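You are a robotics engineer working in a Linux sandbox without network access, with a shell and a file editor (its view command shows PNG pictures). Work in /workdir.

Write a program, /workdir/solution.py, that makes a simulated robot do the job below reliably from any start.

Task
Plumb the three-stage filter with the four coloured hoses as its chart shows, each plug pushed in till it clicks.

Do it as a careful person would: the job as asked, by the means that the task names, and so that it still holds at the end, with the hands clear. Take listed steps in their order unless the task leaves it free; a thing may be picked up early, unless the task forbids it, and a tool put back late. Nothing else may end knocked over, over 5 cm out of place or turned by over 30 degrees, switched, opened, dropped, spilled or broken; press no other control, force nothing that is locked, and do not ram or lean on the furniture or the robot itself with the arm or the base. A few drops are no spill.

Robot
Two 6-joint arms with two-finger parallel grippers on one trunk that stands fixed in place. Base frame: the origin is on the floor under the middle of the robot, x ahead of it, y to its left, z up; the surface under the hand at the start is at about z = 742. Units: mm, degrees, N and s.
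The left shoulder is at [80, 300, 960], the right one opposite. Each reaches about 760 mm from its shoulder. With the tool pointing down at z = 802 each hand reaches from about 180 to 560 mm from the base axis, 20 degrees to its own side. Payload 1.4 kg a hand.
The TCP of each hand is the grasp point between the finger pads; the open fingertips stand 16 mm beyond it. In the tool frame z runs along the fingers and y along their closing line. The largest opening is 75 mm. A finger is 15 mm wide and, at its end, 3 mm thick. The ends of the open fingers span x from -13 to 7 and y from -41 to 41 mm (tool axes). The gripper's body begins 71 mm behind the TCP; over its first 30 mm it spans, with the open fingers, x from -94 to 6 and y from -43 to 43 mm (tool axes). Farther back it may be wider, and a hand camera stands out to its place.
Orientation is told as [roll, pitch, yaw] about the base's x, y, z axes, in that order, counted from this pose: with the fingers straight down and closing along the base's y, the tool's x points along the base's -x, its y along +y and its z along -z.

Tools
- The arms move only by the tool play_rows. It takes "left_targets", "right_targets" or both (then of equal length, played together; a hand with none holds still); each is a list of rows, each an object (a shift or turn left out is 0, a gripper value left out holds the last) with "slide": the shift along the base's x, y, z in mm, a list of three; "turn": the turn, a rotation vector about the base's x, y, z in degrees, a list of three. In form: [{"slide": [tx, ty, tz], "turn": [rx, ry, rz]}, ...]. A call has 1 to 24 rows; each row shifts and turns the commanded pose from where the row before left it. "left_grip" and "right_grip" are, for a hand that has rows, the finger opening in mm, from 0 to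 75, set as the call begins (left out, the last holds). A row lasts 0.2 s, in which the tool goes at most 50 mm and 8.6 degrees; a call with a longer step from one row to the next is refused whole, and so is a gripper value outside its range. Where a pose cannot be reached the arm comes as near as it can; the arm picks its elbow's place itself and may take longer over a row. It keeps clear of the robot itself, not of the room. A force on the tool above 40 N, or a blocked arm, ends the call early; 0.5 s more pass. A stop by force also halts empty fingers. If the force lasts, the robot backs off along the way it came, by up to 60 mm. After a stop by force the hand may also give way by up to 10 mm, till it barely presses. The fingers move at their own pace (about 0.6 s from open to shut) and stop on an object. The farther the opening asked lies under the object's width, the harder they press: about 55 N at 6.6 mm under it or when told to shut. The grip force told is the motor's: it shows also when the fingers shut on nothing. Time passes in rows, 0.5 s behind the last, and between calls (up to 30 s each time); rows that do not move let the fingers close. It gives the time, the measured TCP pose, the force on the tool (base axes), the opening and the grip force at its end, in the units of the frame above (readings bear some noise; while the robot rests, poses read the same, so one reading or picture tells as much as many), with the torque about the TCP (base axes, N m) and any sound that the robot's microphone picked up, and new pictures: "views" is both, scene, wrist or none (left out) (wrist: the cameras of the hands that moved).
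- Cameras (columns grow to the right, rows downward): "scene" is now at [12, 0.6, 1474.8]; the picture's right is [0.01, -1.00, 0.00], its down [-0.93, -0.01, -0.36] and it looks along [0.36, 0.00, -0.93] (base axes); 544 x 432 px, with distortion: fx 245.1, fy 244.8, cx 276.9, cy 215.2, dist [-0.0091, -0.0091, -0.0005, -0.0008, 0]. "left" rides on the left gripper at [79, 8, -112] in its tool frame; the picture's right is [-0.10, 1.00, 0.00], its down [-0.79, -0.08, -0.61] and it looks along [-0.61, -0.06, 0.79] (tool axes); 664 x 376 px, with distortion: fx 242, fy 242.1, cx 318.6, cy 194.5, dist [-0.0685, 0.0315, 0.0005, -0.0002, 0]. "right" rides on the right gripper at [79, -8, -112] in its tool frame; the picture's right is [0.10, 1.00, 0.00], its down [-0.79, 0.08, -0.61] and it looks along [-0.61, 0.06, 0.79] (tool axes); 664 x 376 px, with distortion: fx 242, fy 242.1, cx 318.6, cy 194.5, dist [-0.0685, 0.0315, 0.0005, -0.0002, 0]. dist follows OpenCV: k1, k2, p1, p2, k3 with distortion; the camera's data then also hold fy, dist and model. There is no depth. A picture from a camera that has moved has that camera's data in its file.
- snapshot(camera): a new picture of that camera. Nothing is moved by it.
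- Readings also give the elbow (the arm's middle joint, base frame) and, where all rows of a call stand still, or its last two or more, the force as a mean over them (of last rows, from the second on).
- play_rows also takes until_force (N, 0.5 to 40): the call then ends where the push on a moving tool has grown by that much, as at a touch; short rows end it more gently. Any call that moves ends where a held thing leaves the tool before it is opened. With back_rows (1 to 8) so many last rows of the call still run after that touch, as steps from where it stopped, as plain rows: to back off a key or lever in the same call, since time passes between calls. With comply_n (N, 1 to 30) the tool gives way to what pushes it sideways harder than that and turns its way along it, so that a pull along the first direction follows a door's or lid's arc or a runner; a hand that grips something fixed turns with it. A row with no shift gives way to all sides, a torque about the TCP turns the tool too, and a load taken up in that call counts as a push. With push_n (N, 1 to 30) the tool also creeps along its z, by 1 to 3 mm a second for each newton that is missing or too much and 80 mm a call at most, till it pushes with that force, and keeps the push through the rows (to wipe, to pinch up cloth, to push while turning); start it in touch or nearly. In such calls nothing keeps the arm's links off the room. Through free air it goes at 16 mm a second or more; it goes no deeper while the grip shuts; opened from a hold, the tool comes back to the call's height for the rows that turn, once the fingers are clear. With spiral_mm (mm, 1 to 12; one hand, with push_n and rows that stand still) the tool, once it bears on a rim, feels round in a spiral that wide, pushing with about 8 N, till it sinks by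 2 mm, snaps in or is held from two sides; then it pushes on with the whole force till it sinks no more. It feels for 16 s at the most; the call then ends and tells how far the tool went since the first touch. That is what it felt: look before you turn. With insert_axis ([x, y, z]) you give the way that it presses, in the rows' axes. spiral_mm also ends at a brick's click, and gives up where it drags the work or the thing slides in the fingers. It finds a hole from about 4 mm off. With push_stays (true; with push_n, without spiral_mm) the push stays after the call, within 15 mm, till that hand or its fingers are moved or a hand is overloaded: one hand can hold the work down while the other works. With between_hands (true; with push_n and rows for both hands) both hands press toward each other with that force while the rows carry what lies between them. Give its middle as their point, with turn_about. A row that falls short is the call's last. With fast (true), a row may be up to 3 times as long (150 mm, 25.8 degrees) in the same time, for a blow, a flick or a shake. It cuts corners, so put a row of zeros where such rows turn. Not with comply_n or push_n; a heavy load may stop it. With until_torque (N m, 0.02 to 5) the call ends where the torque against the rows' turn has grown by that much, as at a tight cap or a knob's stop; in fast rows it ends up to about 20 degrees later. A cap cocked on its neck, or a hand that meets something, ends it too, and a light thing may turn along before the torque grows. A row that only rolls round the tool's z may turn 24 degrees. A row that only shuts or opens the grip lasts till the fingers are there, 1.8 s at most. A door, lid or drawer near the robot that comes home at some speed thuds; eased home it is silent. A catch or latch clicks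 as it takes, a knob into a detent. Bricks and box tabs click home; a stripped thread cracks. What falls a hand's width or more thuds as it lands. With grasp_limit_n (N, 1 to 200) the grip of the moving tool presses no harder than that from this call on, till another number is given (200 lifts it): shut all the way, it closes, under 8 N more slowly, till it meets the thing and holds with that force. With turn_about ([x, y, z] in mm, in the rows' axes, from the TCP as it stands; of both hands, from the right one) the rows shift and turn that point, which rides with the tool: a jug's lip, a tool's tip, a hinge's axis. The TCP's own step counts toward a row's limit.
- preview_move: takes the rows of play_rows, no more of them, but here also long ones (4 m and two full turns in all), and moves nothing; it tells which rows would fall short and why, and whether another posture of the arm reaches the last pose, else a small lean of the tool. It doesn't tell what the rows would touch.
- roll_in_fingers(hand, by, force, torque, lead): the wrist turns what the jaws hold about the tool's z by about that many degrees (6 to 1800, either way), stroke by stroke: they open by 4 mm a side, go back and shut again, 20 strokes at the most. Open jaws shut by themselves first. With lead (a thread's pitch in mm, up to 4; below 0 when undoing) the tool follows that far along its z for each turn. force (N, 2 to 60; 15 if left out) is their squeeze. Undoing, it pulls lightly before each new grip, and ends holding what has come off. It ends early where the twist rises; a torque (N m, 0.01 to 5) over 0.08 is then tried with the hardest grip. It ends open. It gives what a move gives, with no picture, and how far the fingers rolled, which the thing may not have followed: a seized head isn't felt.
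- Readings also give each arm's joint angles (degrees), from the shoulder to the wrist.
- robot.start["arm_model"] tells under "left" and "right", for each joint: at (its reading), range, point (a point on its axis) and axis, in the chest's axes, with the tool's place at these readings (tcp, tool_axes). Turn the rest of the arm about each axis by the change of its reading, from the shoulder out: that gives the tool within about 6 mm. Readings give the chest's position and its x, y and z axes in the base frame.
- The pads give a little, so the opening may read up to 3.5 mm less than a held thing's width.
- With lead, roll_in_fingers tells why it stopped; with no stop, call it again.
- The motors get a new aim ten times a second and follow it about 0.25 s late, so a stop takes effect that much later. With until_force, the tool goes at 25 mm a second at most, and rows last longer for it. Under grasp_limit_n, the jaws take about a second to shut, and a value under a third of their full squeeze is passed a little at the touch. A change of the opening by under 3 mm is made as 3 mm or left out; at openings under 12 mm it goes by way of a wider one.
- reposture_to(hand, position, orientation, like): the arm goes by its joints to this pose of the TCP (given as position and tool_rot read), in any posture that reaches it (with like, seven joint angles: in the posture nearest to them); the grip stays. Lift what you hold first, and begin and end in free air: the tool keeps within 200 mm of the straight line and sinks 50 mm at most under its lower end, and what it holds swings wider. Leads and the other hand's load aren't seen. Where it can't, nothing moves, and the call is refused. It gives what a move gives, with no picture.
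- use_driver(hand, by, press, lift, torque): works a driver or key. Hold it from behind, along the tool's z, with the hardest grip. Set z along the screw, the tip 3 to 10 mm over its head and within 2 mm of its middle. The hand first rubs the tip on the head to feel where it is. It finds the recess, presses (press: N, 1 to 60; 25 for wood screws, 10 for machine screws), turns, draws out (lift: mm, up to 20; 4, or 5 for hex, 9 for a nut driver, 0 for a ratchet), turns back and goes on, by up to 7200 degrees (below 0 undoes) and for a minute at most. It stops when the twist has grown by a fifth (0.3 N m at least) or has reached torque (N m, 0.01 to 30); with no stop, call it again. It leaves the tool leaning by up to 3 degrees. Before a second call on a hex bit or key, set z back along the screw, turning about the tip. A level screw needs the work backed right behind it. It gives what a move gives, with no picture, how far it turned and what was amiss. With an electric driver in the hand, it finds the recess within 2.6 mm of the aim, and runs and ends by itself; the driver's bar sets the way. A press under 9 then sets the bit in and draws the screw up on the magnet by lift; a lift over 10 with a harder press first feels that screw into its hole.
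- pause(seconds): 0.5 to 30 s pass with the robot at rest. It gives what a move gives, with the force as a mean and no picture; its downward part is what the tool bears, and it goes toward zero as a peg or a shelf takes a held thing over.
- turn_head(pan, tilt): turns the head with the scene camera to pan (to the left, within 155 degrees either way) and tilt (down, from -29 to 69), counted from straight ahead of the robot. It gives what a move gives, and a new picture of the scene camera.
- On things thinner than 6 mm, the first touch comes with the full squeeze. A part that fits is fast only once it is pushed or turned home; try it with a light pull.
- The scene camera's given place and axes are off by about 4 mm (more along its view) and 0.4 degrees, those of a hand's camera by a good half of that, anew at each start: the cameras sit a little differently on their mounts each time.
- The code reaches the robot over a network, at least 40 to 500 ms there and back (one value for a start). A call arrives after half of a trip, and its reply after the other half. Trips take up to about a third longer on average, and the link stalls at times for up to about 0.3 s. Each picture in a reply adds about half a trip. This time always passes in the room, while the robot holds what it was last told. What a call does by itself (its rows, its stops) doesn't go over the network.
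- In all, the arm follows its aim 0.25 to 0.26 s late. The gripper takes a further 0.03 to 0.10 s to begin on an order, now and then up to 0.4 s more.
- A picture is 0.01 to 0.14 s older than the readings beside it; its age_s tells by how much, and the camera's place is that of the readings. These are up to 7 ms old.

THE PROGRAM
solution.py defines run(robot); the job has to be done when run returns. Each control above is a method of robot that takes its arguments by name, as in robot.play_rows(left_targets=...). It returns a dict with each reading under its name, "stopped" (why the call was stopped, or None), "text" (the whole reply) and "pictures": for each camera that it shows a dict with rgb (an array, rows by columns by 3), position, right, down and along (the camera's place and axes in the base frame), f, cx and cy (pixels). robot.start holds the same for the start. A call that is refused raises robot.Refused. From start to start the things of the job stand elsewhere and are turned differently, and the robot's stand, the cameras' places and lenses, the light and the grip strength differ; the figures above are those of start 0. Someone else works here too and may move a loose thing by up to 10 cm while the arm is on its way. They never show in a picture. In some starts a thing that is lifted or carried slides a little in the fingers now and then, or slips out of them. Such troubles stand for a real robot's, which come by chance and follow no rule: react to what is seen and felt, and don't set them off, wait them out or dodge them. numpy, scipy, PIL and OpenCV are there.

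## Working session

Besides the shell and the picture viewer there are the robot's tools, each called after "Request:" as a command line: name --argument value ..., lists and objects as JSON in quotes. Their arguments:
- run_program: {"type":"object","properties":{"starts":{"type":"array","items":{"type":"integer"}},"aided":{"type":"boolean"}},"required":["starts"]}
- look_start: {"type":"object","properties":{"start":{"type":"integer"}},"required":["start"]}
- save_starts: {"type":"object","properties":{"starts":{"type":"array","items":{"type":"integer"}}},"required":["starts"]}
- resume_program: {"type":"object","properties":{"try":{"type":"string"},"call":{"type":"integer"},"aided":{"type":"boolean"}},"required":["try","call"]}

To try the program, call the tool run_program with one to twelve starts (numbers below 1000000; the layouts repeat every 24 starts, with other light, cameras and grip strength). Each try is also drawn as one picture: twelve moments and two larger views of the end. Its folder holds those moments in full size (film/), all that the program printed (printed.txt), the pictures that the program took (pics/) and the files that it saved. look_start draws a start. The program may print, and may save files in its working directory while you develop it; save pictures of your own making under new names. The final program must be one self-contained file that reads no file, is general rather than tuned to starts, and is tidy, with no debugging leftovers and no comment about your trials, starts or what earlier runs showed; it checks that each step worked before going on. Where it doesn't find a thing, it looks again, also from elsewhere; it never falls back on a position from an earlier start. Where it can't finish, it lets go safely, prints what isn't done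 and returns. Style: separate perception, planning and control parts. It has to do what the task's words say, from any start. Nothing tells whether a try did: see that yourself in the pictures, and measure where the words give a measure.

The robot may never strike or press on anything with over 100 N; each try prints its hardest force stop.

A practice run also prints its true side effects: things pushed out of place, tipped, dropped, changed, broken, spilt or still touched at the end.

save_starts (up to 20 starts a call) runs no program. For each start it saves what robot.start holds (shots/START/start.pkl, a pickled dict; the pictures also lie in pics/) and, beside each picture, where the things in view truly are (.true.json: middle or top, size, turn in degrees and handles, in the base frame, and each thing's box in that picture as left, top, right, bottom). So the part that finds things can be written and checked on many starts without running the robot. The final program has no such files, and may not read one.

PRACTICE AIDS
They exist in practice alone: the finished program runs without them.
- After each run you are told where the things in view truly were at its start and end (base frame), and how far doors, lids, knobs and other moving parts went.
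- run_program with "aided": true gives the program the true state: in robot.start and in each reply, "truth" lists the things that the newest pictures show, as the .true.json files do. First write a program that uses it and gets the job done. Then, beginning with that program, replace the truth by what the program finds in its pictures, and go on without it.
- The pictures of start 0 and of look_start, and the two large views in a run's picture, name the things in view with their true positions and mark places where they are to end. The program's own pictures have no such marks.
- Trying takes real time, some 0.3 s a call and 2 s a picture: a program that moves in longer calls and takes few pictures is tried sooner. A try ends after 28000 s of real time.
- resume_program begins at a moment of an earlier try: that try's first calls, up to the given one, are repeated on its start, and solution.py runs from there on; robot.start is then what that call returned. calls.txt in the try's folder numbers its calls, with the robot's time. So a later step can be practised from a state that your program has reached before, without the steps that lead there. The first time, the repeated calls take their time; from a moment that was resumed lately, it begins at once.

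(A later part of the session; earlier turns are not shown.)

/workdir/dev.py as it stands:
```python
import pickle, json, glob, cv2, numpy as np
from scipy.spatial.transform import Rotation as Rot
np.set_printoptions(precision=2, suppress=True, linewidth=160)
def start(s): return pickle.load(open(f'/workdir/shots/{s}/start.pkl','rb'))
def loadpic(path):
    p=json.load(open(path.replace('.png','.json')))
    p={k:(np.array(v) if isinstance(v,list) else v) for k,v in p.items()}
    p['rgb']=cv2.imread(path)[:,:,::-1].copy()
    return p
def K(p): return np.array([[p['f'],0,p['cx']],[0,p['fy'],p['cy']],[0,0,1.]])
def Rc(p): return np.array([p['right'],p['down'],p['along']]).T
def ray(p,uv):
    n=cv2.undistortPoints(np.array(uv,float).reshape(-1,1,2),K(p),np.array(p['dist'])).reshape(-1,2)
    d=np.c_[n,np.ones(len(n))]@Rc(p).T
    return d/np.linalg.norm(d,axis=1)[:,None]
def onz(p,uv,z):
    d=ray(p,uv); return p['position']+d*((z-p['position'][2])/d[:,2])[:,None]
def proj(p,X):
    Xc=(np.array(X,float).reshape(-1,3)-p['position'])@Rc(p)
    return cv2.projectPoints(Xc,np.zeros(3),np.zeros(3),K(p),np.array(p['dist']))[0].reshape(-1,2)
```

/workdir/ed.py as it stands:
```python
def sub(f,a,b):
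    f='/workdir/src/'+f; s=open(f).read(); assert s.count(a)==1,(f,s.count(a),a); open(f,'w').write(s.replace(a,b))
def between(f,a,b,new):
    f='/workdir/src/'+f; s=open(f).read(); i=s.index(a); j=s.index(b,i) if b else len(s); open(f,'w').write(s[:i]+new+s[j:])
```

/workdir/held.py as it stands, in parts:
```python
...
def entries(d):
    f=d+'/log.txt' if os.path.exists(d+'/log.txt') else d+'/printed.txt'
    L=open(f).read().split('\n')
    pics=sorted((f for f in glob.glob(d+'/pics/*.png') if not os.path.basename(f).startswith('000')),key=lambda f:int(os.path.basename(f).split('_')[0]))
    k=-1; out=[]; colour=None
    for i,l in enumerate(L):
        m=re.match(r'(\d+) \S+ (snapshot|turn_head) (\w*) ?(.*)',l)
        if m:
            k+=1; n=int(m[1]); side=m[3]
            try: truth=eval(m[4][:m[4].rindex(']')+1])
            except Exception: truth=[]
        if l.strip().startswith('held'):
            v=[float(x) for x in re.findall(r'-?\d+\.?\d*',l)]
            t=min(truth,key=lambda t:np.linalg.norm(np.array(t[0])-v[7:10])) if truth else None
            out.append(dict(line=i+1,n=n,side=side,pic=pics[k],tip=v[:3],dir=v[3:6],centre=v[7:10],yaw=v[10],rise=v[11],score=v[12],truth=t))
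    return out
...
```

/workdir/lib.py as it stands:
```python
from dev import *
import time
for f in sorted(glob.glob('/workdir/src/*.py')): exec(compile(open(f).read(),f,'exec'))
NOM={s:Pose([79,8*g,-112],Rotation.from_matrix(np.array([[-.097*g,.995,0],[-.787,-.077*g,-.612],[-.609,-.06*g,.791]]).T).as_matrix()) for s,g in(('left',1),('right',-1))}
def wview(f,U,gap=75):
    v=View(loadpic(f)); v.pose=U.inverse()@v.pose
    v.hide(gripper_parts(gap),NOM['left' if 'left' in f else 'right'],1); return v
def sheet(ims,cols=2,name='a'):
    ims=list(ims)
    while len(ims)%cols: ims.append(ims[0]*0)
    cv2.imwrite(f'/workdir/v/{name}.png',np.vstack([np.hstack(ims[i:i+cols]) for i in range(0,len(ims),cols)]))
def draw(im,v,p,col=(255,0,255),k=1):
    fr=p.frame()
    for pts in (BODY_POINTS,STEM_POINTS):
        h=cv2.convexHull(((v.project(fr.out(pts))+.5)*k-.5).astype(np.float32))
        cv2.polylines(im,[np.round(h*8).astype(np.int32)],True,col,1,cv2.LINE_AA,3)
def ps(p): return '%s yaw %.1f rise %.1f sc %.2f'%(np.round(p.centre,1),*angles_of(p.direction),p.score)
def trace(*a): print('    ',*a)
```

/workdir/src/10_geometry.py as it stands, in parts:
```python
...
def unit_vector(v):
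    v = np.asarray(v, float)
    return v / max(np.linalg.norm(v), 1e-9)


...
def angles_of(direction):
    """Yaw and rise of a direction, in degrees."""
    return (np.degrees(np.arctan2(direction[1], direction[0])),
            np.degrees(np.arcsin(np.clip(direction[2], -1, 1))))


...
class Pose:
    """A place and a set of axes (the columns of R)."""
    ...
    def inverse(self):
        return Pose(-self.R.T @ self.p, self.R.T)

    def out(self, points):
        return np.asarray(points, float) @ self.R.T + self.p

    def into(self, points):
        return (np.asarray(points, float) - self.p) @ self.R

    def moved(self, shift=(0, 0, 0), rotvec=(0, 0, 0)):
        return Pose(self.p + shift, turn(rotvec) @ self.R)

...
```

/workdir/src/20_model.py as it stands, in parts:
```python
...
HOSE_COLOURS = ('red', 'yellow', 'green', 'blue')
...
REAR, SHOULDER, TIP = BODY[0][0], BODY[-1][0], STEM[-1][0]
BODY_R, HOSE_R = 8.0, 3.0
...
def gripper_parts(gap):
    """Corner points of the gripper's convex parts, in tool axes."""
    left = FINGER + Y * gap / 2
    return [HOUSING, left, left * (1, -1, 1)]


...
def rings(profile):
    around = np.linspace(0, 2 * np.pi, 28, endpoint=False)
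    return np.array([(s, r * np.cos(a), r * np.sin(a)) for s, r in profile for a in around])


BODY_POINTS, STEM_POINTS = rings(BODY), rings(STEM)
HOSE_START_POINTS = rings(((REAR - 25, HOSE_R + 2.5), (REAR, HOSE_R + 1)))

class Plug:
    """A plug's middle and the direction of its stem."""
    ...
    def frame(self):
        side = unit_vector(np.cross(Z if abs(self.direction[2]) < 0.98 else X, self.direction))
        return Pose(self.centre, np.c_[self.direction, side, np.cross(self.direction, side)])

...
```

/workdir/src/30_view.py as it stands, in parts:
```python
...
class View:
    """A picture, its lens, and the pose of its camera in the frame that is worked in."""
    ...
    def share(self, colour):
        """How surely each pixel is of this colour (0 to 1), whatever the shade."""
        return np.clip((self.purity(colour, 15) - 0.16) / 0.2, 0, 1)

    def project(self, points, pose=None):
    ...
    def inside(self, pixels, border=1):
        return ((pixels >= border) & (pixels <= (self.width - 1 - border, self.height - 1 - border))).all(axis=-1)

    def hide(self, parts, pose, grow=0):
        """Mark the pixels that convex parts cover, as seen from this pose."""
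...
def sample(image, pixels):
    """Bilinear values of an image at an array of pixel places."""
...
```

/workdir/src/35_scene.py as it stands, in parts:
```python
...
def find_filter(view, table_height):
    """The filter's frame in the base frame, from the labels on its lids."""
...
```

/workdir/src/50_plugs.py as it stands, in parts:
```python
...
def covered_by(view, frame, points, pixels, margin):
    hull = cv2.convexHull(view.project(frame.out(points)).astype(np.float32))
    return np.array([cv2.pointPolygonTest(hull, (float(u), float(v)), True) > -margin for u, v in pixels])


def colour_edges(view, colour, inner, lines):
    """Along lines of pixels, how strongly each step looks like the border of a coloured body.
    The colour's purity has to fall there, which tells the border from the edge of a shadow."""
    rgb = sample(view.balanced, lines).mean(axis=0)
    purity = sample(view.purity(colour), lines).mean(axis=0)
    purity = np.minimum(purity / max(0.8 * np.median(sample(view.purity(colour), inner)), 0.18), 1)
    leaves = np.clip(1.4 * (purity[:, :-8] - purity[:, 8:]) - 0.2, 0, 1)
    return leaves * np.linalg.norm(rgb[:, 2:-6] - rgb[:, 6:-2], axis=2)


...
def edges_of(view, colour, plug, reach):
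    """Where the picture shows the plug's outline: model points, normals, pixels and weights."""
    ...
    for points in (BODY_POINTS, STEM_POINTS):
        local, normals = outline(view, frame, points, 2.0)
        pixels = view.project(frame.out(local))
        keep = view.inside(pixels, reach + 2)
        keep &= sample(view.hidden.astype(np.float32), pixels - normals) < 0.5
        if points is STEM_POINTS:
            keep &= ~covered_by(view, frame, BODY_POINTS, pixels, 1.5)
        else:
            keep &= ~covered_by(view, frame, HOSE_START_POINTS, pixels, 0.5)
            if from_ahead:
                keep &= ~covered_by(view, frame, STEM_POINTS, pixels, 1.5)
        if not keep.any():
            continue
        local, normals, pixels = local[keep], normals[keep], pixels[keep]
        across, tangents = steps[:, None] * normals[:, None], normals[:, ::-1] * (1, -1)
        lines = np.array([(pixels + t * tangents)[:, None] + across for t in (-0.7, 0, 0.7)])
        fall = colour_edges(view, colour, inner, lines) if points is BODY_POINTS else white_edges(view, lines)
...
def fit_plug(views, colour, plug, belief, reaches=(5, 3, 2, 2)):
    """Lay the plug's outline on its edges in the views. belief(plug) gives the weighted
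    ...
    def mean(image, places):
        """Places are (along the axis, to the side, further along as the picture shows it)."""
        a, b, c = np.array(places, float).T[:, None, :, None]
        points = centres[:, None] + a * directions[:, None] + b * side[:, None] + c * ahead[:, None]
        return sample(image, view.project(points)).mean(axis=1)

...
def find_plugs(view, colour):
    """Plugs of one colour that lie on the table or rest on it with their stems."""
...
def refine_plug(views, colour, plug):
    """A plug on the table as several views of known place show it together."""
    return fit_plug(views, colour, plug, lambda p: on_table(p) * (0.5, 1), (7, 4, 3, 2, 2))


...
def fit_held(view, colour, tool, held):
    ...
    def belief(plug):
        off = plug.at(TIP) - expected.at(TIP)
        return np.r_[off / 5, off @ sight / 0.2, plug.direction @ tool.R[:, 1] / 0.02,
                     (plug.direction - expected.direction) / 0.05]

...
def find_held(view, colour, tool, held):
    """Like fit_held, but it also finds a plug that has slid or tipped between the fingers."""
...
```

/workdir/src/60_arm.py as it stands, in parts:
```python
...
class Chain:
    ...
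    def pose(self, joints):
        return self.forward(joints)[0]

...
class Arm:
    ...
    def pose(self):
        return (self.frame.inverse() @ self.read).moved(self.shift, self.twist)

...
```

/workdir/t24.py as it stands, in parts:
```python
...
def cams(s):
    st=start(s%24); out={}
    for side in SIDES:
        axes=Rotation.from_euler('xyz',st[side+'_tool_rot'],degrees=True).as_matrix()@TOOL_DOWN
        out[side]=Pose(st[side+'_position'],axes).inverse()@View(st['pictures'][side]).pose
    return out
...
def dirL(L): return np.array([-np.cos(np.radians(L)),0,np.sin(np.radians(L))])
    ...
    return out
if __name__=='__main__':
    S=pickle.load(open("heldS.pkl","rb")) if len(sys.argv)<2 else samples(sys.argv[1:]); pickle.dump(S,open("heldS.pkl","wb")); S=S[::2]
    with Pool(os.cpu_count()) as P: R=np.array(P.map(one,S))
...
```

```bash
cd /workdir; cat > t25.py <<'E'
from t24 import *
S=pickle.load(open('heldS.pkl','rb')); ims=[]
for key in sys.argv[1:]:
    e=[e for e in S if '%s/%d'%(e['d'][-1:],e['n'])==key.split(':')[0]][0]; dl=float(key.split(':')[1])
    v=View(loadpic(e['pic']),e['cam']); c=np.array(e['tip'])-np.array(e['dir'])/100*18
    d=dirL(e['L']+dl); p=find_held(v,e['colour'],I,Plug(c-4.5*d,d)); p=find_held(v,e['colour'],I,p)
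    k=6; c=v.project(np.array([-1,0,9.])).astype(int); x0,y0=c[0]-27,c[1]-34
    im=np.clip(255*(cv2.resize(v.rgb[:,:,::-1],None,fx=k,fy=k,interpolation=cv2.INTER_CUBIC)/200)**.7,0,255).astype(np.uint8)
    draw(im,v,p,k=k)
    loc,nor,px,w=edges_of(v,e['colour'],p,2)
    for q,ww in zip(px,w): cv2.circle(im,tuple(np.round((q+.5)*k-.5).astype(int)),2,(255,255,255) if ww>.5 else (0,160,255) if ww>.15 else (0,0,0),-1)
    im=im[y0*k:(y0+66)*k,x0*k:(x0+54)*k][::-1,::-1].copy()
    cv2.putText(im,'%s err %.1f sc %.2f'%(key,np.degrees(np.arctan2(p.direction[2],-p.direction[0]))-e['L'],p.score),(3,14),0,.5,(0,255,255),1); ims.append(im)
sheet(ims,4)
E
python t25.py 0/58:8 0/234:8 0/318:-8 0/563:-8 1/95:-8 1/156:8 1/196:-8 1/393:-8 8/318:8 9/101:8 9/244:-8 8/263:0
```

```text
(no output)
```

View /workdir/v/a.png

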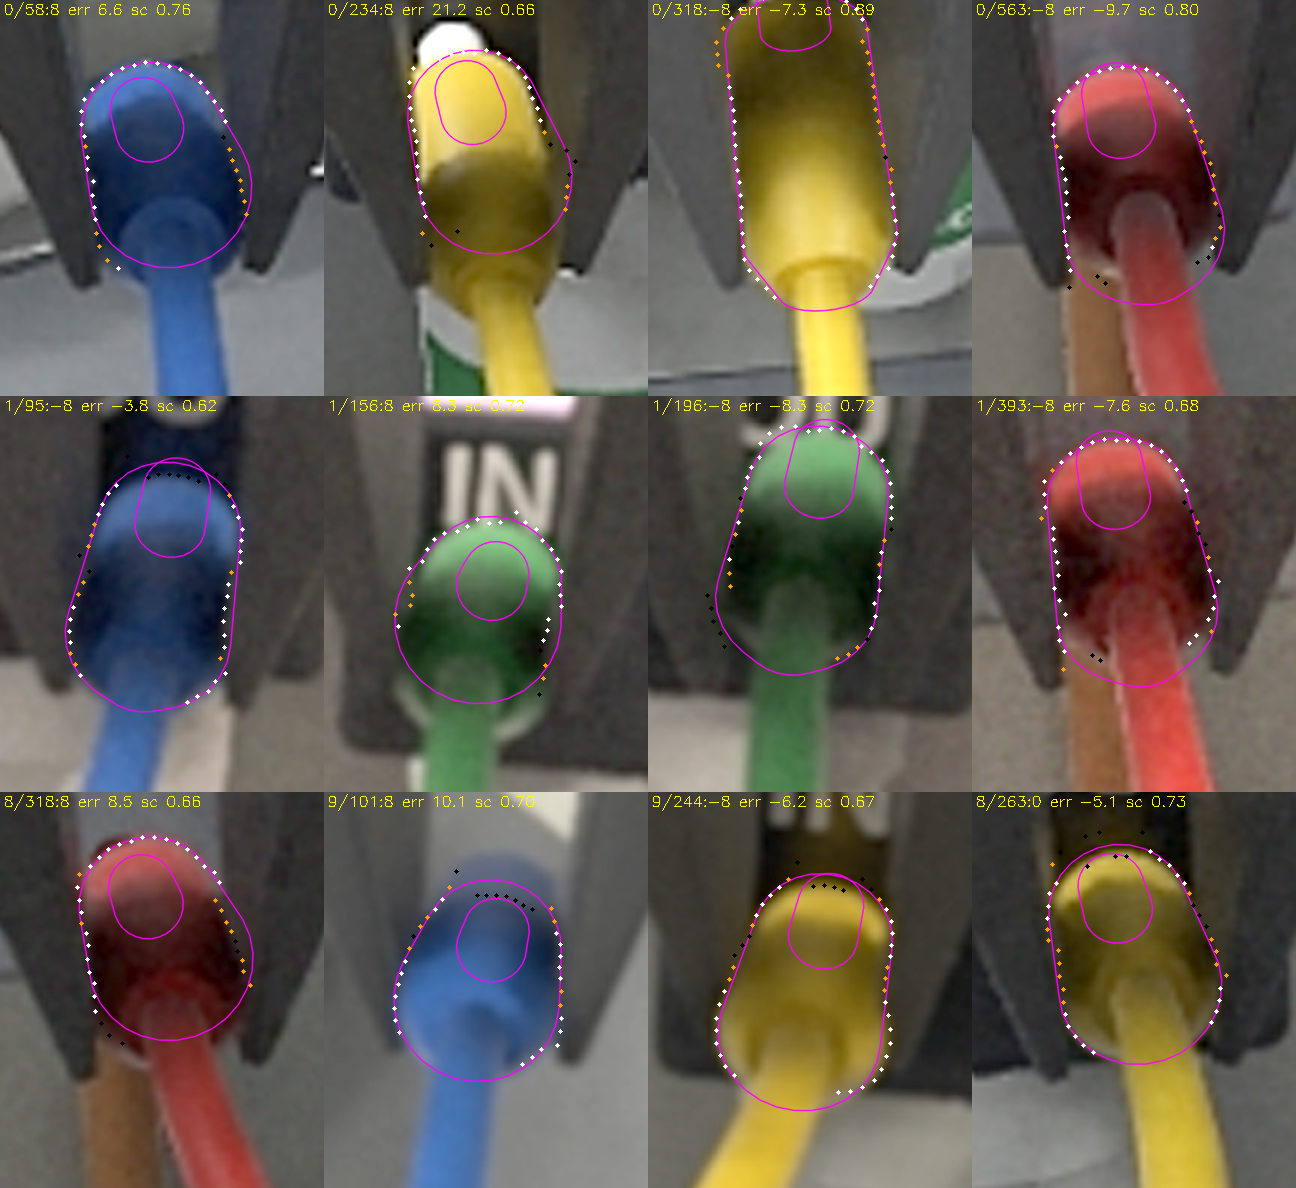

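```bash
cd /workdir; python - <<'E'
from ed import *
sub('50_plugs.py','''    return leaves * np.linalg.norm(rgb[:, 2:-6] - rgb[:, 6:-2], axis=2)
''','''    contrast = np.linalg.norm(rgb[:, 2:-6] - rgb[:, 6:-2], axis=2)
    return (0.25 + 0.75 * leaves) * contrast / (1 + contrast / 70)
''')
sub('50_plugs.py','''keep &= ~covered_by(view, frame, HOSE_START_POINTS, pixels, 0.5)''','''keep &= ~covered_by(view, frame, NECK_POINTS, pixels, 1.5)''')
sub('20_model.py','''HOSE_START_POINTS =''','''NECK_POINTS = rings(((REAR - 14, HOSE_R), (REAR, HOSE_R)))
HOSE_START_POINTS =''')
sub('50_plugs.py','(plug.direction - expected.direction) / 0.05]','(plug.direction - expected.direction) / 0.12]')
E
time OMP_NUM_THREADS=1 python t24.py runs/014_start{0,1,8,9}
```

```text
[-6.75 -5.05 -2.71 -0.87  0.84  2.29  4.23] score [0.63 0.66 0.74 0.81]
[-6.28 -5.34 -3.26 -1.38  0.19  2.12  4.17] score [0.61 0.66 0.76 0.82]
[-6.06 -5.53 -3.56 -1.82 -0.35  2.07  3.7 ] score [0.63 0.64 0.76 0.83]
t0/125b:-5 t0/226y:+5 t0/234y:-6 t0/241y:-7 t0/283y:-5 t0/305y:-6 t0/313y:-6 t0/318y:-6 t0/324y:-6 t0/330y:-5 t0/336y:-5 t0/470r:-5 t0/517r:-5 t1/78b:-5 t1/82b:-5 t1/95b:-5 t1/112b:+5 t1/196g:-8 t1/332r:-5 t8/174g:-5 t8/185g:-5 t8/211y:-6 t8/256y:-5 t8/288r:-6 t9/181g:-5 t9/232y:-5 t9/244y:-6
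real	0m42.589s
user	0m56.532s
sys	0m1.149s
```

```bash
cd /workdir; cat > t26.py <<'E'
from t24 import *
import re
S=pickle.load(open('heldS.pkl','rb'))
FX={d:float(re.search(r'study \[\s*([\d.]+)',open(d+'/printed.txt').read())[1]) for d in set(e['d'] for e in S)}
def two(e):
    tx=425.5 if e['d'].endswith('t0') else 475.5
    dx=(e['centre'][0]-FX[e['d']])-(e['truth'][0][0]-tx)
    v=View(loadpic(e['pic']),e['cam'])
    c=np.array(e['tip'])-np.array(e['dir'])/100*22.5
    c2=c-unit_vector(c-e['cam'].p)*dx/0.92
    d=dirL(e['L']); out=[dx,e['L']]
    for cc in (c,c2):
        p=find_held(v,e['colour'],I,Plug(cc,d)); out.append(np.degrees(np.arctan2(p.direction[2],-p.direction[0]))-e['L'])
    return out
if __name__=='__main__':
    S=[e for e in S if abs(e['yaw'])<8 and e['centre'][2]>850]
    with Pool(2) as P: R=np.array(P.map(two,S))
    print('dx',np.percentile(R[:,0],[5,25,50,75,95]))
    for k in (2,3): print(np.percentile(R[:,k],[1,5,25,50,75,95,99]))
    import matplotlib; matplotlib.use('Agg'); import matplotlib.pyplot as pl
    f,a=pl.subplots(1,2,figsize=(12,4.5)); col=[e['colour'].replace('yellow','orange') for e in S]
    a[0].scatter(R[:,0],R[:,2],c=col,s=10); a[1].scatter(R[:,1],R[:,3],c=col,s=10); f.savefig('v/a.png')
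E
OMP_NUM_THREADS=1 python t26.py
```

```text
dx [-1.5   0.1   1.1   2.2   3.31]
[-5.7  -5.14 -3.4  -1.66 -0.05  2.01  3.96]
[-5.42 -4.32 -2.62 -0.92  0.49  2.26  2.88]Traceback (most recent call last):
  File "/workdir/t26.py", line 20, in <module>
    import matplotlib; matplotlib.use('Agg'); import matplotlib.pyplot as pl
    ^^^^^^^^^^^^^^^^^
ModuleNotFoundError: No module named 'matplotlib'
```

```bash
cd /workdir; python - <<'E'
s=open('t26.py').read(); i=s.index('    import matplotlib')
s=s[:i]+'''    for lo,hi in ((-5,15),(15,28),(28,34),(34,38),(38,55)):
        m=(R[:,1]>=lo)&(R[:,1]<hi); print(lo,hi,m.sum(),R[m,3].mean().round(1),R[m,3].std().round(1))
    for d in FX:
      for c in HOSE_COLOURS:
        m=np.array([e['colour']==c and e['d']==d for e in S])
        if m.any(): print(d[-2:],c,m.sum(),R[m,3].mean().round(1),R[m,3].std().round(1),end=' | ')
      print()
    m=np.array([e['truth'][0][0]>(409 if e['d'].endswith('t0') else 459) for e in S]); print('in port',R[m,3].mean(),R[m,3].std(),'out',R[~m,3].mean(),R[~m,3].std())
'''
open('t26.py','w').write(s)
E
OMP_NUM_THREADS=1 python t26.py
```

```text
dx [-1.5   0.1   1.1   2.2   3.31]
[-5.7  -5.14 -3.4  -1.66 -0.05  2.01  3.96]
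[-5.42 -4.32 -2.62 -0.92  0.49  2.26  2.88]
-5 15 18 -3.7 0.9
15 28 32 -0.8 1.4
28 34 56 -0.3 2.1
34 38 75 -0.4 1.7
38 55 58 -1.7 2.0
t0 red 25 1.0 1.4 | t0 yellow 38 -2.5 1.7 | t0 green 14 -1.6 1.1 | t0 blue 15 -1.7 1.8 | 
t1 red 16 0.4 1.8 | t1 yellow 14 -1.1 1.0 | t1 green 14 -1.0 1.5 | t1 blue 15 -0.9 1.9 | 
t8 red 13 -0.1 1.9 | t8 yellow 13 -3.0 0.4 | t8 green 14 -1.8 1.2 | t8 blue 14 0.0 1.8 | 
t9 yellow 6 -4.6 0.8 | t9 green 15 -0.2 1.0 | t9 blue 13 0.7 1.7 | 
in port -1.175374459989386 2.0400892552789727 out -0.959154625041812 2.026949705441826
```

```bash
cd /workdir; cat > t27.py <<'E'
import sys
from lib import *
if len(sys.argv)>1 and sys.argv[1]=='old':
    for f in sorted(glob.glob('/workdir/keep/src_02/*.py')): exec(compile(open(f).read(),f,'exec'))
import re,os
from multiprocessing import Pool
from t24 import cams
def trace(*a): pass
def cases(d):
    L=open(d+('/log.txt' if os.path.exists(d+'/log.txt') else '/printed.txt')).read().split('\n'); C=cams(int(d.split('start')[1]))
    pics=sorted((f for f in glob.glob(d+'/pics/*.png') if not os.path.basename(f).startswith('000')),key=lambda f:int(os.path.basename(f).split('_')[0]))
    U=find_filter(View(loadpic(pics[0])),742); k=-1; out=[]; gap={'l':75,'r':75}
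    for l in L:
        m=re.match(r'\d+ \S+ ([lr]) .* gap ([\d.]+)',l)
        if m: gap[m[1]]=float(m[2])
        m=re.match(r'(\d+) \S+ (snapshot|turn_head) (\w*) ?(.*)',l)
        if m:
            k+=1; n=int(m[1]); side=m[3]
            try: truth=eval(m[4][:m[4].rindex(']')+1])
            except Exception: truth=[]
        if l.strip().startswith('look'): corr=[float(x) for x in re.findall(r'-?\d+\.?\d*',l)][1:]
        if l.strip().startswith(('survey','hover')) and truth and (d[-1]!='9' or n<252):
            out.append(dict(d=d,n=n,pic=pics[k],U=(U.p,U.R),cam=(C[side].p,C[side].R),corr=corr,truth=[t for t in truth if t[0][2]<800],kind=l.split()[0],gap=gap[side[0]]))
    return out
def view_of(e):
    U=Pose(*e['U']); cam=Pose(*e['cam']); v=View(loadpic(e['pic']))
    v.pose=(U.inverse()@v.pose@cam.inverse()).moved(e['corr'][:3],e['corr'][3:6])@cam
    v.hide(gripper_parts(e['gap']),cam,1); return v,U
def one(e):
    v,U=view_of(e); out=[]
    off=np.array([U.p[0]-(425.5 if e['d'].endswith('t0') else 475.5),0,0])
    for t in e['truth']:
        c=U.into(np.array(t[0])+off); px=v.project(c)
        if not v.inside(px,12) or sample(v.hidden.astype(np.float32),px[None])[0]>.1: continue
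        col=max(HOSE_COLOURS,key=lambda k:cv2.GaussianBlur(v.share(k),(0,0),4)[int(px[1]),int(px[0])])
        ps_=[p for p in find_plugs(v,col) if np.linalg.norm(p.centre-c)<16]
        if not ps_: out.append((e['d'][-1],e['n'],e['kind'],t[2]-90,None)); continue
        p=ps_[0]; q=p.frame().R.T@(p.centre-c)
        out.append((e['d'][-1],e['n'],e['kind'],t[2]-90,[q[0],q[2],angles_of(p.direction)[1]-(t[2]-90),p.score]))
    return out
if __name__=='__main__':
    S=sum((cases('runs/014_start%d'%s) for s in (0,1,8,9)),[])
    with Pool(2) as P: R=sum(P.map(one,S),[])
    print('missed',[(r[0],r[1],r[2][0],r[3]) for r in R if r[4] is None])
    for kind in ('survey','hover'):
        for flat in (1,0):
            A=np.array([r[4] for r in R if r[4] and r[2]==kind and (abs(r[3])<12)==flat])
            print(kind,flat,len(A),'along/up/rise/score mean',A.mean(0),'sd',A.std(0),'max',np.abs(A).max(0))
E
OMP_NUM_THREADS=1 python t27.py old;  OMP_NUM_THREADS=1 python t27.py
```

```text
missed []
survey 1 63 along/up/rise/score mean [ 1.2   0.41 -3.25  1.04] sd [1.99 1.47 3.78 0.14] max [ 6.76  3.78 13.93  1.1 ]
survey 0 18 along/up/rise/score mean [ 0.56  1.03 -2.39  0.89] sd [1.52 1.24 2.52 0.22] max [4.02 3.97 6.79 1.1 ]
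hover 1 71 along/up/rise/score mean [ 0.75 -0.93 -0.9   0.88] sd [3.6  1.46 2.16 0.16] max [11.07  6.8  11.15  1.1 ]
hover 0 16 along/up/rise/score mean [ 1.64 -0.    1.19  0.68] sd [2.94 1.64 7.71 0.08] max [ 8.95  4.49 30.76  0.81]
missed []
survey 1 63 along/up/rise/score mean [0.69 1.5  0.7  1.05] sd [2.14 0.94 2.55 0.14] max [8.64 3.11 8.7  1.1 ]
survey 0 18 along/up/rise/score mean [1.09 0.85 0.82 1.03] sd [1.74 0.92 1.59 0.14] max [4.85 2.72 4.99 1.1 ]
hover 1 71 along/up/rise/score mean [-0.88  0.1  -0.91  0.9 ] sd [3.48 1.6  1.65 0.16] max [10.32  5.52  5.58  1.1 ]
hover 0 16 along/up/rise/score mean [0.54 0.3  1.99 0.66] sd [3.19 2.04 7.79 0.09] max [ 9.33  4.85 28.96  0.76]
```

```bash
cd /workdir; cat > t28.py <<'E'
from t27 import *
def pair(a):
    s,h=a; v0,U=view_of(s); v1,_=view_of(h)
    off=np.array([U.p[0]-(425.5 if s['d'].endswith('t0') else 475.5),0,0])
    cs=[U.into(np.array(t[0])+off) for t in h['truth']]
    tcp=(v1.pose@Pose(*h['cam']).inverse()).p
    k=int(np.argmin([np.linalg.norm((c-tcp)[:2]) for c in cs])); c=cs[k]; t=h['truth'][k]; px=v1.project(c)
    col=max(HOSE_COLOURS,key=lambda k:cv2.GaussianBlur(v1.share(k),(0,0),4)[int(px[1]),int(px[0])])
    p0=[p for p in find_plugs(v0,col) if np.linalg.norm(p.centre-c)<16]
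    if not p0: return None
    p0=p0[0]
    found=find_plugs(v1,col)+[fit_plug([v1],col,p0,on_table,(9,6,3,2,2))]
    found=[p for p in found if p.score>0.45 and np.linalg.norm(p.centre-p0.centre)<14 and p.direction@p0.direction>0.88]
    if not found: return (s['d'][-1],h['n'],'none')
    out=[]
    for p in (p0,found[0],refine_plug([v0,v1],col,found[0]),refine_plug([v0,v1],col,p0)):
        q=p.frame().R.T@(p.centre-c); out.append([q[0],q[2],angles_of(p.direction)[1]-(t[2]-90),p.score])
    return (s['d'][-1],h['n'],t[2]-90,np.array(out))
if __name__=='__main__':
    S=sum((cases('runs/014_start%d'%s) for s in (0,1,8,9)),[]); A=[]; last=None
    for e in S:
        if e['kind']=='survey': last=e
        else: A.append((last,e))
    with Pool(2) as P: R=[r for r in P.map(pair,A) if r]
    print([r for r in R if len(r)==3]); R=[r for r in R if len(r)==4]
    M=np.array([r[3] for r in R]); 
    for k,nm in enumerate(('survey','hover','both','both0')): print(nm,M[:,k].mean(0),M[:,k].std(0),np.abs(M[:,k]).max(0),M[:,k,3].min())
    for r in R:
        if abs(r[3][2,0])>3 or abs(r[3][2,2])>3.5 or r[3][2,3]<.7: print(r[:3],*[x.round(1) for x in r[3]])
E
OMP_NUM_THREADS=1 python t28.py
```

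```text
[]
survey [0.93 1.23 1.18 1.08] [1.89 0.96 1.47 0.05] [8.64 3.1  4.86 1.1 ] 0.7291935086250305
hover [-0.33  0.13 -0.68  0.81] [3.31 1.58 2.6  0.17] [9.88 5.26 8.51 1.1 ] 0.4775409698486328
both [ 0.79 -0.62  0.01  0.91] [3.9  2.25 2.59 0.13] [12.8   6.76  9.27  1.  ] 0.4215686274509804
both0 [ 1.11 -0.42 -0.61  0.92] [3.25 2.18 5.17 0.12] [ 8.92  6.77 27.15  1.  ] 0.5217391304347826
('0', 32, 0) [-0.8  1.8  2.9  1.1] [-2.7  0.2  0.   0.8] [ 2.  -2.7  3.6  1. ] [ 2.  -2.7  3.6  1. ]
('0', 51, 1) [0.8 1.5 2.2 1.1] [ 1.7 -0.3 -0.1  1. ] [ 3.2 -1.5  1.5  1. ] [ 3.2 -1.5  1.5  1. ]
('0', 53, 1) [0.8 1.5 2.2 1.1] [ 1.5 -0.3 -0.2  0.8] [ 3.3 -1.6  1.9  1. ] [ 3.3 -1.6  1.9  1. ]
('0', 94, -25) [1.4 0.3 2.3 1.1] [ 1.1 -0.2  2.5  0.5] [-5.5  3.8  0.5  0.9] [-5.5  3.8  0.5  0.9]
('0', 138, 0) [ 1.1 -0.2 -0.   1.1] [-0.1 -1.3 -0.   0.9] [ 3.4 -4.4  1.9  1. ] [ 3.4 -4.4  1.9  1. ]
('0', 172, -27) [1.2 1.  0.4 1.1] [ 1.1  1.5 -1.9  0.6] [3.7 0.2 0.3 1. ] [3.8 0.2 0.5 1. ]
('0', 211, 5) [-0.   0.3 -1.2  1.1] [-8.  -5.3 -5.   1. ] [-12.8  -3.3  -9.3   0.4] [ -1.1   1.5 -22.5   0.5]
('0', 213, 5) [-0.   0.3 -1.2  1.1] [-9.4 -4.1 -5.   1. ] [-8.2 -4.9 -4.6  0.5] [ -1.8   1.8 -27.2   0.5]
('0', 389, -31) [2.  0.7 0.5 1.1] [3.7 1.8 3.8 1. ] [ 7.1 -2.   1.1  1. ] [ 7.1 -2.   1.1  1. ]
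('0', 391, -31) [2.  0.7 0.5 1.1] [-1.4  2.6  0.1  0.6] [ 3.8 -0.3  3.2  1. ] [ 3.8 -0.3  3.2  1. ]
('0', 425, 0) [ 2.2  2.2 -1.4  1. ] [ 0.6  0.6 -0.   1.1] [ 3.3 -2.3  0.9  0.9] [ 3.3 -2.3  0.9  0.9]
('0', 434, 0) [ 2.   2.1 -1.   1. ] [ 0.5  0.2 -0.6  1.1] [ 3.6 -2.6  0.5  0.9] [ 3.6 -2.6  0.5  0.9]
('0', 479, -29) [ 1.4  1.1 -1.2  1.1] [ 0.4  0.3 -4.3  1. ] [-4.   2.1 -8.1  0.7] [-4.   2.1 -8.   0.7]
('1', 10, 0) [2.5 2.7 2.1 1.1] [2.  1.2 0.5 0.9] [3.8 0.1 1.8 1. ] [3.8 0.1 1.8 1. ]
('1', 104, -26) [1.9 1.4 1.9 1.1] [-3.5  0.1 -1.2  0.7] [-7.8  2.1 -3.7  0.8] [-7.9  2.1 -3.8  0.8]
('1', 144, 0) [0.3 0.6 2.3 1.1] [ 3.6 -0.2  0.3  0.8] [-1.2  2.5 -3.5  0.9] [-1.2  2.5 -3.5  0.9]
('1', 246, 0) [2.8 2.6 1.7 1. ] [2.6 0.9 0.  0.9] [ 4.7 -0.7  1.1  1. ] [ 4.7 -0.7  1.1  1. ]
('1', 321, 0) [2.7 1.6 1.3 1.1] [ 1.7  0.8 -1.5  0.7] [ 4.  -0.5  0.8  1. ] [ 4.  -0.5  0.8  1. ]
('1', 360, -30) [2.2 1.3 0.8 1.1] [-4.7 -0.5 -3.1  0.7] [-8.1  0.8 -5.3  0.8] [-8.1  0.8 -5.3  0.8]
('8', 12, 0) [2.4 0.5 2.2 1.1] [ 1.2 -0.9 -0.5  0.7] [ 3.  -1.9  0.5  1. ] [ 3.  -1.9  0.5  1. ]
('8', 51, 6) [-0.9  2.2  4.9  1.1] [-6.9 -1.6 -5.6  0.8] [ 1.5 -6.8  2.1  0.7] [ 1.5 -6.8  2.1  0.7]
('8', 53, 6) [-0.9  2.2  4.9  1.1] [-6.4 -1.  -4.2  0.8] [ 0.7 -4.9  1.5  0.6] [ 0.7 -4.9  1.5  0.6]
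('8', 124, 0) [1.  0.2 1.4 1.1] [ 1.1 -0.2 -3.7  0.7] [ 1.3 -0.3 -3.6  1. ] [ 1.2 -0.3 -3.5  1. ]
('8', 162, -28) [-0.5 -0.3 -0.9  1.1] [ 2.1 -2.3  8.5  0.5] [ 3.6 -2.2  2.2  0.9] [ 3.6 -2.2  2.3  0.9]
('8', 200, 0) [2.4 3.1 2.5 1.1] [-0.  -0.1  0.   0.8] [ 5.2 -3.4  3.3  1. ] [ 5.2 -3.4  3.3  1. ]
('8', 274, 0) [1.3 2.1 0.6 1. ] [2.  0.1 0.  0.9] [ 3.4 -1.   1.   0.9] [ 3.4 -1.   1.   0.9]
('8', 310, -29) [1.1 0.  1.6 1.1] [-3.3 -0.5 -1.9  0.7] [-4.  -0.1 -1.9  0.8] [-4.  -0.1 -1.9  0.8]
('9', 30, 0) [2.3 1.7 3.2 1.1] [ 4.   0.2 -3.3  0.7] [ 3.4 -0.3  2.2  0.8] [ 3.4 -0.5  3.3  0.9]
('9', 52, 0) [1.7 1.4 1.9 1.1] [ 2.6 -1.5 -1.4  0.7] [ 3.5 -2.1  0.2  1. ] [ 3.5 -2.1  0.2  1. ]
('9', 94, -29) [4.9 2.7 1.4 1.1] [ 3.   4.8 -2.6  0.7] [ 3.3  4.4 -1.6  1. ] [ 3.3  4.5 -1.6  1. ]
('9', 220, 5) [-8.6  2.5  1.   1.1] [-9.9  1.5 -1.4  0.7] [-8.9  1.2 -2.9  0.9] [-8.9  1.2 -2.9  0.9]
```

```bash
cd /workdir; cat > grips.py <<'E'
import re,sys,numpy as np,os
num=lambda l:[float(x) for x in re.findall(r'-?\d+\.?\d*',l)]
def where(v):
    tip=np.array(v[:3]); d=np.array(v[3:6])/100; r=np.array([-1,0,9.])-tip; up=np.cross(d,[0,1,0])
    return '%5.1f/%4.1f/L%2.0f'%(22.5+r@d,r@up,np.degrees(np.arctan2(d[2],-d[0])))
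for d in sys.argv[1:]:
    print(d); row=None; after=False
    for l in open(d+('/log.txt' if os.path.exists(d+'/log.txt') else '/printed.txt')):
        s=l.strip()
        if s.startswith('grasp'):
            if row: print(*row)
            v=num(s); row=['%s x%4.0f yaw%4.0f rise%4.0f L%2.0f R%3.0f'%(s.split()[2][0],v[1],v[4],v[5],v[7],v[8])]; first=True; after=False
        elif s.startswith('held') and row:
            if first: row.append('first '+where(num(s))+' gap %s'%gap); first=False
            elif after: row.append('touched '+where(num(s))); after=False
        elif s.startswith('touch'): after=True
        elif s.startswith('press '): row.append('%s%s'%(s.split()[1],'*' if 'snap' in s else ''))
        elif s.startswith(('Trying','INSERTED','PRESSED')) and row: row.append(s[:60].replace('INSERTED','IN').replace('Trying again: ','!! '))
        m=re.search(r' gap ([\d.]+)',s)
        if m: gap=m[1]
        if row and 'thud' in s and re.match(r'\d',s): row.append('THUD')
        if row and 'left the tool' in s: row.append('LOST')
    if row: print(*row[:12])
E
python grips.py runs/014_start{0,1,8}
```

```text
runs/014_start0
l x -96 yaw   4 rise  -0 L20 R  0 first -12.9/ 2.1/L20 gap 14.5
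r x -52 yaw -35 rise   0 L35 R  0 first -12.9/ 5.1/L35 gap 14.2
l x -74 yaw -23 rise  -4 L35 R  0 first -14.2/ 2.1/L35 gap 14.2 touched -13.9/ 2.7/L34 17 22* IN 6 True
r x -52 yaw -26 rise -29 L35 R-30 first -13.5/-2.1/L35 gap 14.9 touched -16.1/-4.6/L43 17 22 26 28.5* IN 7 True
l x-104 yaw -18 rise  -2 L20 R  0 first -11.5/ 5.1/L19 gap 14.5 touched -11.5/ 5.0/L19 17 22* IN 5 True
l x -65 yaw  35 rise -27 L42 R 20 first -10.0/-1.8/L42 gap 14.9 touched -11.7/-1.5/L41 17 22* IN 4 True
l x-110 yaw  78 rise  -0 L35 R  0 first -13.0/ 4.6/L33 gap 13.2 touched -19.6/ 5.9/L28 THUD LOST !! the fingers hold no plug (opening 0 mm).
l x -61 yaw  44 rise   0 L35 R  0 first -11.6/ 3.1/L35 gap 14.5
l x-104 yaw  -7 rise  -0 L10 R  0 first -12.3/ 1.0/L 7 gap 14.5 touched -13.3/ 2.9/L 3 17 22 26 28.5 31 !! the plug did not go into its port.
l x -91 yaw   6 rise   0 L20 R 10 first -11.1/ 6.7/L19 gap 14.5 touched -10.1/ 5.8/L19 17 22 26 28.5* IN 3 True
l x -72 yaw  33 rise -34 L35 R 30 first -11.9/ 0.1/L35 gap 14.5 touched -12.6/ 0.5/L34 17 22* IN 2 True
l x-109 yaw -15 rise  -7 L20 R  0 !! a finger came down on something.
l x-109 yaw -15 rise  -5 L20 R  0 !! the fingers hold no plug (opening 0 mm).
l x-109 yaw -14 rise  -7 L20 R 10 first -12.2/ 6.6/L17 gap 14.5 touched -11.7/ 5.7/L19 17 22* IN 1 True
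l x -91 yaw  49 rise -30 L35 R  0 first -12.0/-0.3/L35 gap 14.5 touched -18.9/-2.2/L43 17 22 26 28.5 31 17 22 26 28.5 31 !! the plug is not seen in the fingers.
l x -60 yaw  19 rise -29 L42 R 20 first -13.2/ 0.3/L41 gap 14.5 touched -15.4/ 1.7/L39 17 22 26* IN 0 True
runs/014_start1
l x -76 yaw  -6 rise  -1 L35 R  0 first -13.7/ 3.5/L34 gap 14.3
r x -88 yaw  16 rise  -1 L35 R  0 first -12.2/ 3.1/L36 gap 14.3
r x-115 yaw  -4 rise  -0 L35 R  0 first -14.3/-0.3/L48 gap 14.3
r x -71 yaw  -1 rise  -7 L35 R  0 first -12.3/ 3.4/L36 gap 14.3 touched  -9.9/ 2.8/L31 17 22 26* IN 6 True
r x -67 yaw -35 rise -28 L35 R-10 first -12.7/-0.8/L35 gap 14.5 touched -13.1/-3.3/L42 17 22 26* IN 7 True
r x-100 yaw -14 rise  -6 L42 R 10 first  -9.8/ 5.5/L43 gap 14.3 touched -12.2/ 5.4/L43 17 22* IN 5 True
r x -83 yaw  47 rise -24 L35 R 10 first -12.8/-2.2/L36 gap 14.7 touched -11.1/-6.3/L46 17 22 26 28.5 31 IN 4 False 17 22 26 28.5 31 PRESSED 4 False 17 22 26* PRESSED 4 True
l x-105 yaw -11 rise  -7 L35 R  0 first -11.3/ 3.7/L35 gap 14.3 touched  -9.9/ 3.0/L36 17 22* IN 3 True
l x -80 yaw  47 rise -23 L35 R 10 first -10.0/-2.1/L33 gap 14.7 touched  -9.3/-2.6/L32 17 22* IN 2 True
l x -98 yaw -14 rise  -4 L42 R 10 first -13.7/ 7.3/L41 gap 14.3 touched -12.9/ 7.1/L40 17 22 26* IN 1 True
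l x -72 yaw  36 rise -33 L35 R 10 first -12.4/-0.5/L34 gap 14.5 touched -13.9/-0.3/L33 17 22* IN 0 True
runs/014_start8
l x-100 yaw -54 rise   0 L35 R  0 first -11.2/ 3.0/L34 gap 14.3
r x -64 yaw -33 rise   0 L35 R  0 first -12.1/ 4.5/L35 gap 14.3
r x-140 yaw  51 rise   0 L35 R  0 first -14.3/ 4.5/L35 gap 14.3 touched -11.4/ 3.1/L36 17 22* IN 6 True
r x -64 yaw -29 rise -34 L35 R-20 first -12.6/-0.4/L35 gap 14.6 touched -11.9/-1.3/L37 17 22* IN 7 True
r x-106 yaw -14 rise  -0 L42 R 10 first -12.2/ 5.8/L42 gap 14.6 touched -12.6/ 6.6/L39 17 22* IN 5 True
r x -79 yaw  44 rise -29 L42 R 10 first -12.4/-1.9/L42 gap 14.6 touched -13.0/-1.9/L42 17 22 26* IN 4 True
l x-127 yaw -21 rise  -0 L35 R  0 first -13.8/ 4.9/L33 gap 14.3 touched -12.7/ 4.1/L34 17 22* IN 3 True
l x -67 yaw  37 rise -26 L42 R 20 first -12.2/-0.7/L42 gap 14.6 touched -12.2/-0.7/L41 17 22 26* IN 2 True
l x-101 yaw -11 rise  -7 L35 R  0 first -12.9/ 5.1/L34 gap 14.3 touched -12.2/ 4.7/L34 17 22* IN 1 True
l x -68 yaw  37 rise -29 L35 R 10 first -12.0/-0.3/L36 gap 14.6 touched -14.4/ 0.0/L35 17 22* IN 0 True
```

```bash
cd /workdir; sed -n '760,812p' runs/014_start0/printed.txt | grep -v "room" | cut -c1-170; python - <<'E'
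import glob,os,re,cv2,numpy as np
d='runs/014_start0'
pics=sorted((f for f in glob.glob(d+'/pics/*.png') if not os.path.basename(f).startswith('000')),key=lambda f:int(os.path.basename(f).split('_')[0]))
ns=[int(l.split()[0]) for l in open(d+'/printed.txt') if re.match(r'\d+ \S+ (snapshot|turn_head)',l)]
P=dict(zip(ns,pics)); ims=[cv2.imread(P[n])[::-1,::-1] for n in [n for n in ns if 415<=n<=440 and 'scene' not in P[n]][:4]]
cv2.imwrite('v/a.png',np.vstack([np.hstack(ims[i:i+2]) for i in (0,2)]))
E
```

```text
417 625.5 l 3 [392.3, 188.8, 921.2] [-5.0, -35.9, 2.6] F [-1.3, 0.2, -2.8] gap 31.4 0.1   
    INSERTED 2 True
418 628.5 l 12 [262.4, 515.0, 991.7] [-4.5, -24.4, 42.5] F [-1.5, -3.1, -3.2] gap 31.4 0.1   
419 None snapshot scene [([416.0, 132.0, 870.0], -90.0, 90), ([416.0, 193.0, 870.0], -90.0, 89)] 
    places {'red': [-104.0, 318.0]}
    plan 0.0 [('red', 'left', None, 1)]
420 630.9 l 7 [278.1, 427.0, 935.6] [-4.7, -20.3, 2.4] F [-1.2, -0.3, 0.5] gap 74.6 0.0   
421 None snapshot left [([331.0, 471.0, 748.0], 88.0, 90), ([316.0, 384.0, 748.0], 76.0, 90)] 
    look True 11 [ 0.2 -6.9 -5.4] [ 0.3  3.1 -0.9]
    survey [317.2 385.4 750.4] yaw -15.0 rise -7.0 sc 1.05 [331.9 472.1 751. ] yaw 0.0 rise -11.1 sc 0.77
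    grasp 2.78 left [-109.2  274.9 -119.1] yaw -14.6 rise -7.0 sc 1.05 Grasp(lean=20, roll=0, left=19.0, right=19.0)
422 633.1 l 4 [300.2, 395.9, 928.8] [0.4, -16.3, -14.3] F [-1.4, 1.1, -1.1] gap 37.6 0.0   
423 634.5 l 4 [304.4, 396.2, 822.6] [0.4, -16.2, -14.8] F [-3.8, -0.8, 0.1] gap 37.6 0.1   
424 635.9 l 4 [302.8, 395.0, 796.5] [0.6, -15.5, -14.1] F [-1.3, -1.9, 1.2] gap 37.6 0.1   
425 None snapshot left [([331.0, 471.0, 748.0], 88.0, 90), ([316.0, 384.0, 748.0], 76.0, 90)] 
    look True 4 [ 0.8 -4.6 -3.8] [ 1.1  2.9 -1.3]
    hover [317.1 385.5 747.7] yaw -14.7 rise -0.0 sc 1.10 [330.9 472.2 748.6] yaw -0.9 rise -2.5 sc 0.73 [317.2 385.5 747.6] yaw -14.7 rise -0.0 sc 1.00
    both [319.7 384.6 744.7] yaw -14.7 rise 1.5 sc 0.98
    off [-0.3  1.6 32.2] 8.19
426 638.3 l 10 [304.0, 393.4, 777.7] [0.4, -23.0, -12.9] F [0.2, -0.1, -0.3] gap 37.6 0.0   ight_joint angles: [-48.6, -7.9, 0.0, 110.2, 53.1, 83.7, -3.6]
right_elbow: [48.9, -288.0, 1222.0]
left joints allow a turn about the tool's z of: [80.0, 0.0]
chest position: [0.1, 0.2, 960.0]
chest axes: [[1.0, 0.0, 0.0], [0.0, 1.0, 0.0], [0.0, 0.0, 1.0]]
head pan, tilt: [0.5, 68.8]
stops so far: 5
    down [ 0.9 -0.  13.4] 15.86
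Trying again: a finger came down on something.
427 641.2 l 12 [259.1, 523.5, 982.6] [-3.7, -27.2, 42.8] F [-0.1, -1.4, -1.8] gap 37.6 0.1   
428 None snapshot scene [([331.0, 471.0, 748.0], 88.0, 90), ([316.0, 384.0, 748.0], 76.0, 90)] 
    places {'red': [-104.0, 318.0]}
    plan 0.4 [('red', 'left', None, 1)]
429 643.5 l 7 [273.3, 437.1, 929.1] [-0.9, -20.6, 2.1] F [1.9, 1.4, 0.9] gap 74.6 0.0   
430 None snapshot left [([331.0, 471.0, 748.0], 88.0, 90), ([316.0, 384.0, 748.0], 76.0, 90)] 
    look True 12 [ 0.5 -7.1 -5.8] [ 0.2  3.2 -0.9]
    survey [317.3 385.3 750.1] yaw -15.2 rise -4.8 sc 1.10 [331.6 471.9 751.2] yaw -0.2 rise -12.0 sc 0.80
    grasp 3.19 left [-109.1  274.7 -119.4] yaw -14.8 rise -4.8 sc 1.10 Grasp(lean=20, roll=0, left=19.0, right=19.0)
431 645.2 l 4 [303.9, 395.4, 928.1] [0.3, -18.3, -14.4] F [-0.8, -0.1, 1.0] gap 37.6 0.1   
432 646.5 l 4 [303.8, 396.6, 825.6] [1.0, -18.7, -14.9] F [0.1, 0.0, 2.0] gap 37.6 0.1   
433 648.0 l 4 [302.2, 395.8, 793.7] [0.7, -18.2, -15.1] F [-3.2, -0.3, 0.6] gap 37.6 0.0   
434 None snapshot left [([331.0, 471.0, 748.0], 88.0, 90), ([316.0, 384.0, 748.0], 76.0, 90)] 
    look True 4 [ 1.  -4.5 -5.2] [ 0.9  3.  -0.9]
    hover [317.8 385.1 747.4] yaw -14.9 rise -0.0 sc 1.08 [331.8 471.6 748.2] yaw -1.3 rise -1.5 sc 0.67 [317.9 385.1 747.4] yaw -14.9 rise -0.0 sc 0.98
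    both [320.2 384.2 744.9] yaw -14.9 rise 1.1 sc 0.99
    off [-1.3  2.9 27.9] 7.86
435 650.7 l 10 [303.8, 393.4, 772.3] [-0.2, -24.5, -14.2] F [0.6, 0.1, 1.8] gap 37.6 0.0   ight_joint angles: [-48.6, -7.9, 0.0, 110.2, 53.1, 83.7, -3.6]
right_elbow: [48.9, -288.0, 1222.0]
left joints allow a turn about the tool's z of: [80.0, 0.0]
chest position: [0.1, 0.2, 960.0]
chest axes: [[1.0, 0.0, 0.0], [0.0, 1.0, 0.0], [0.0, 0.0, 1.0]]
head pan, tilt: [0.5, 68.8]
```

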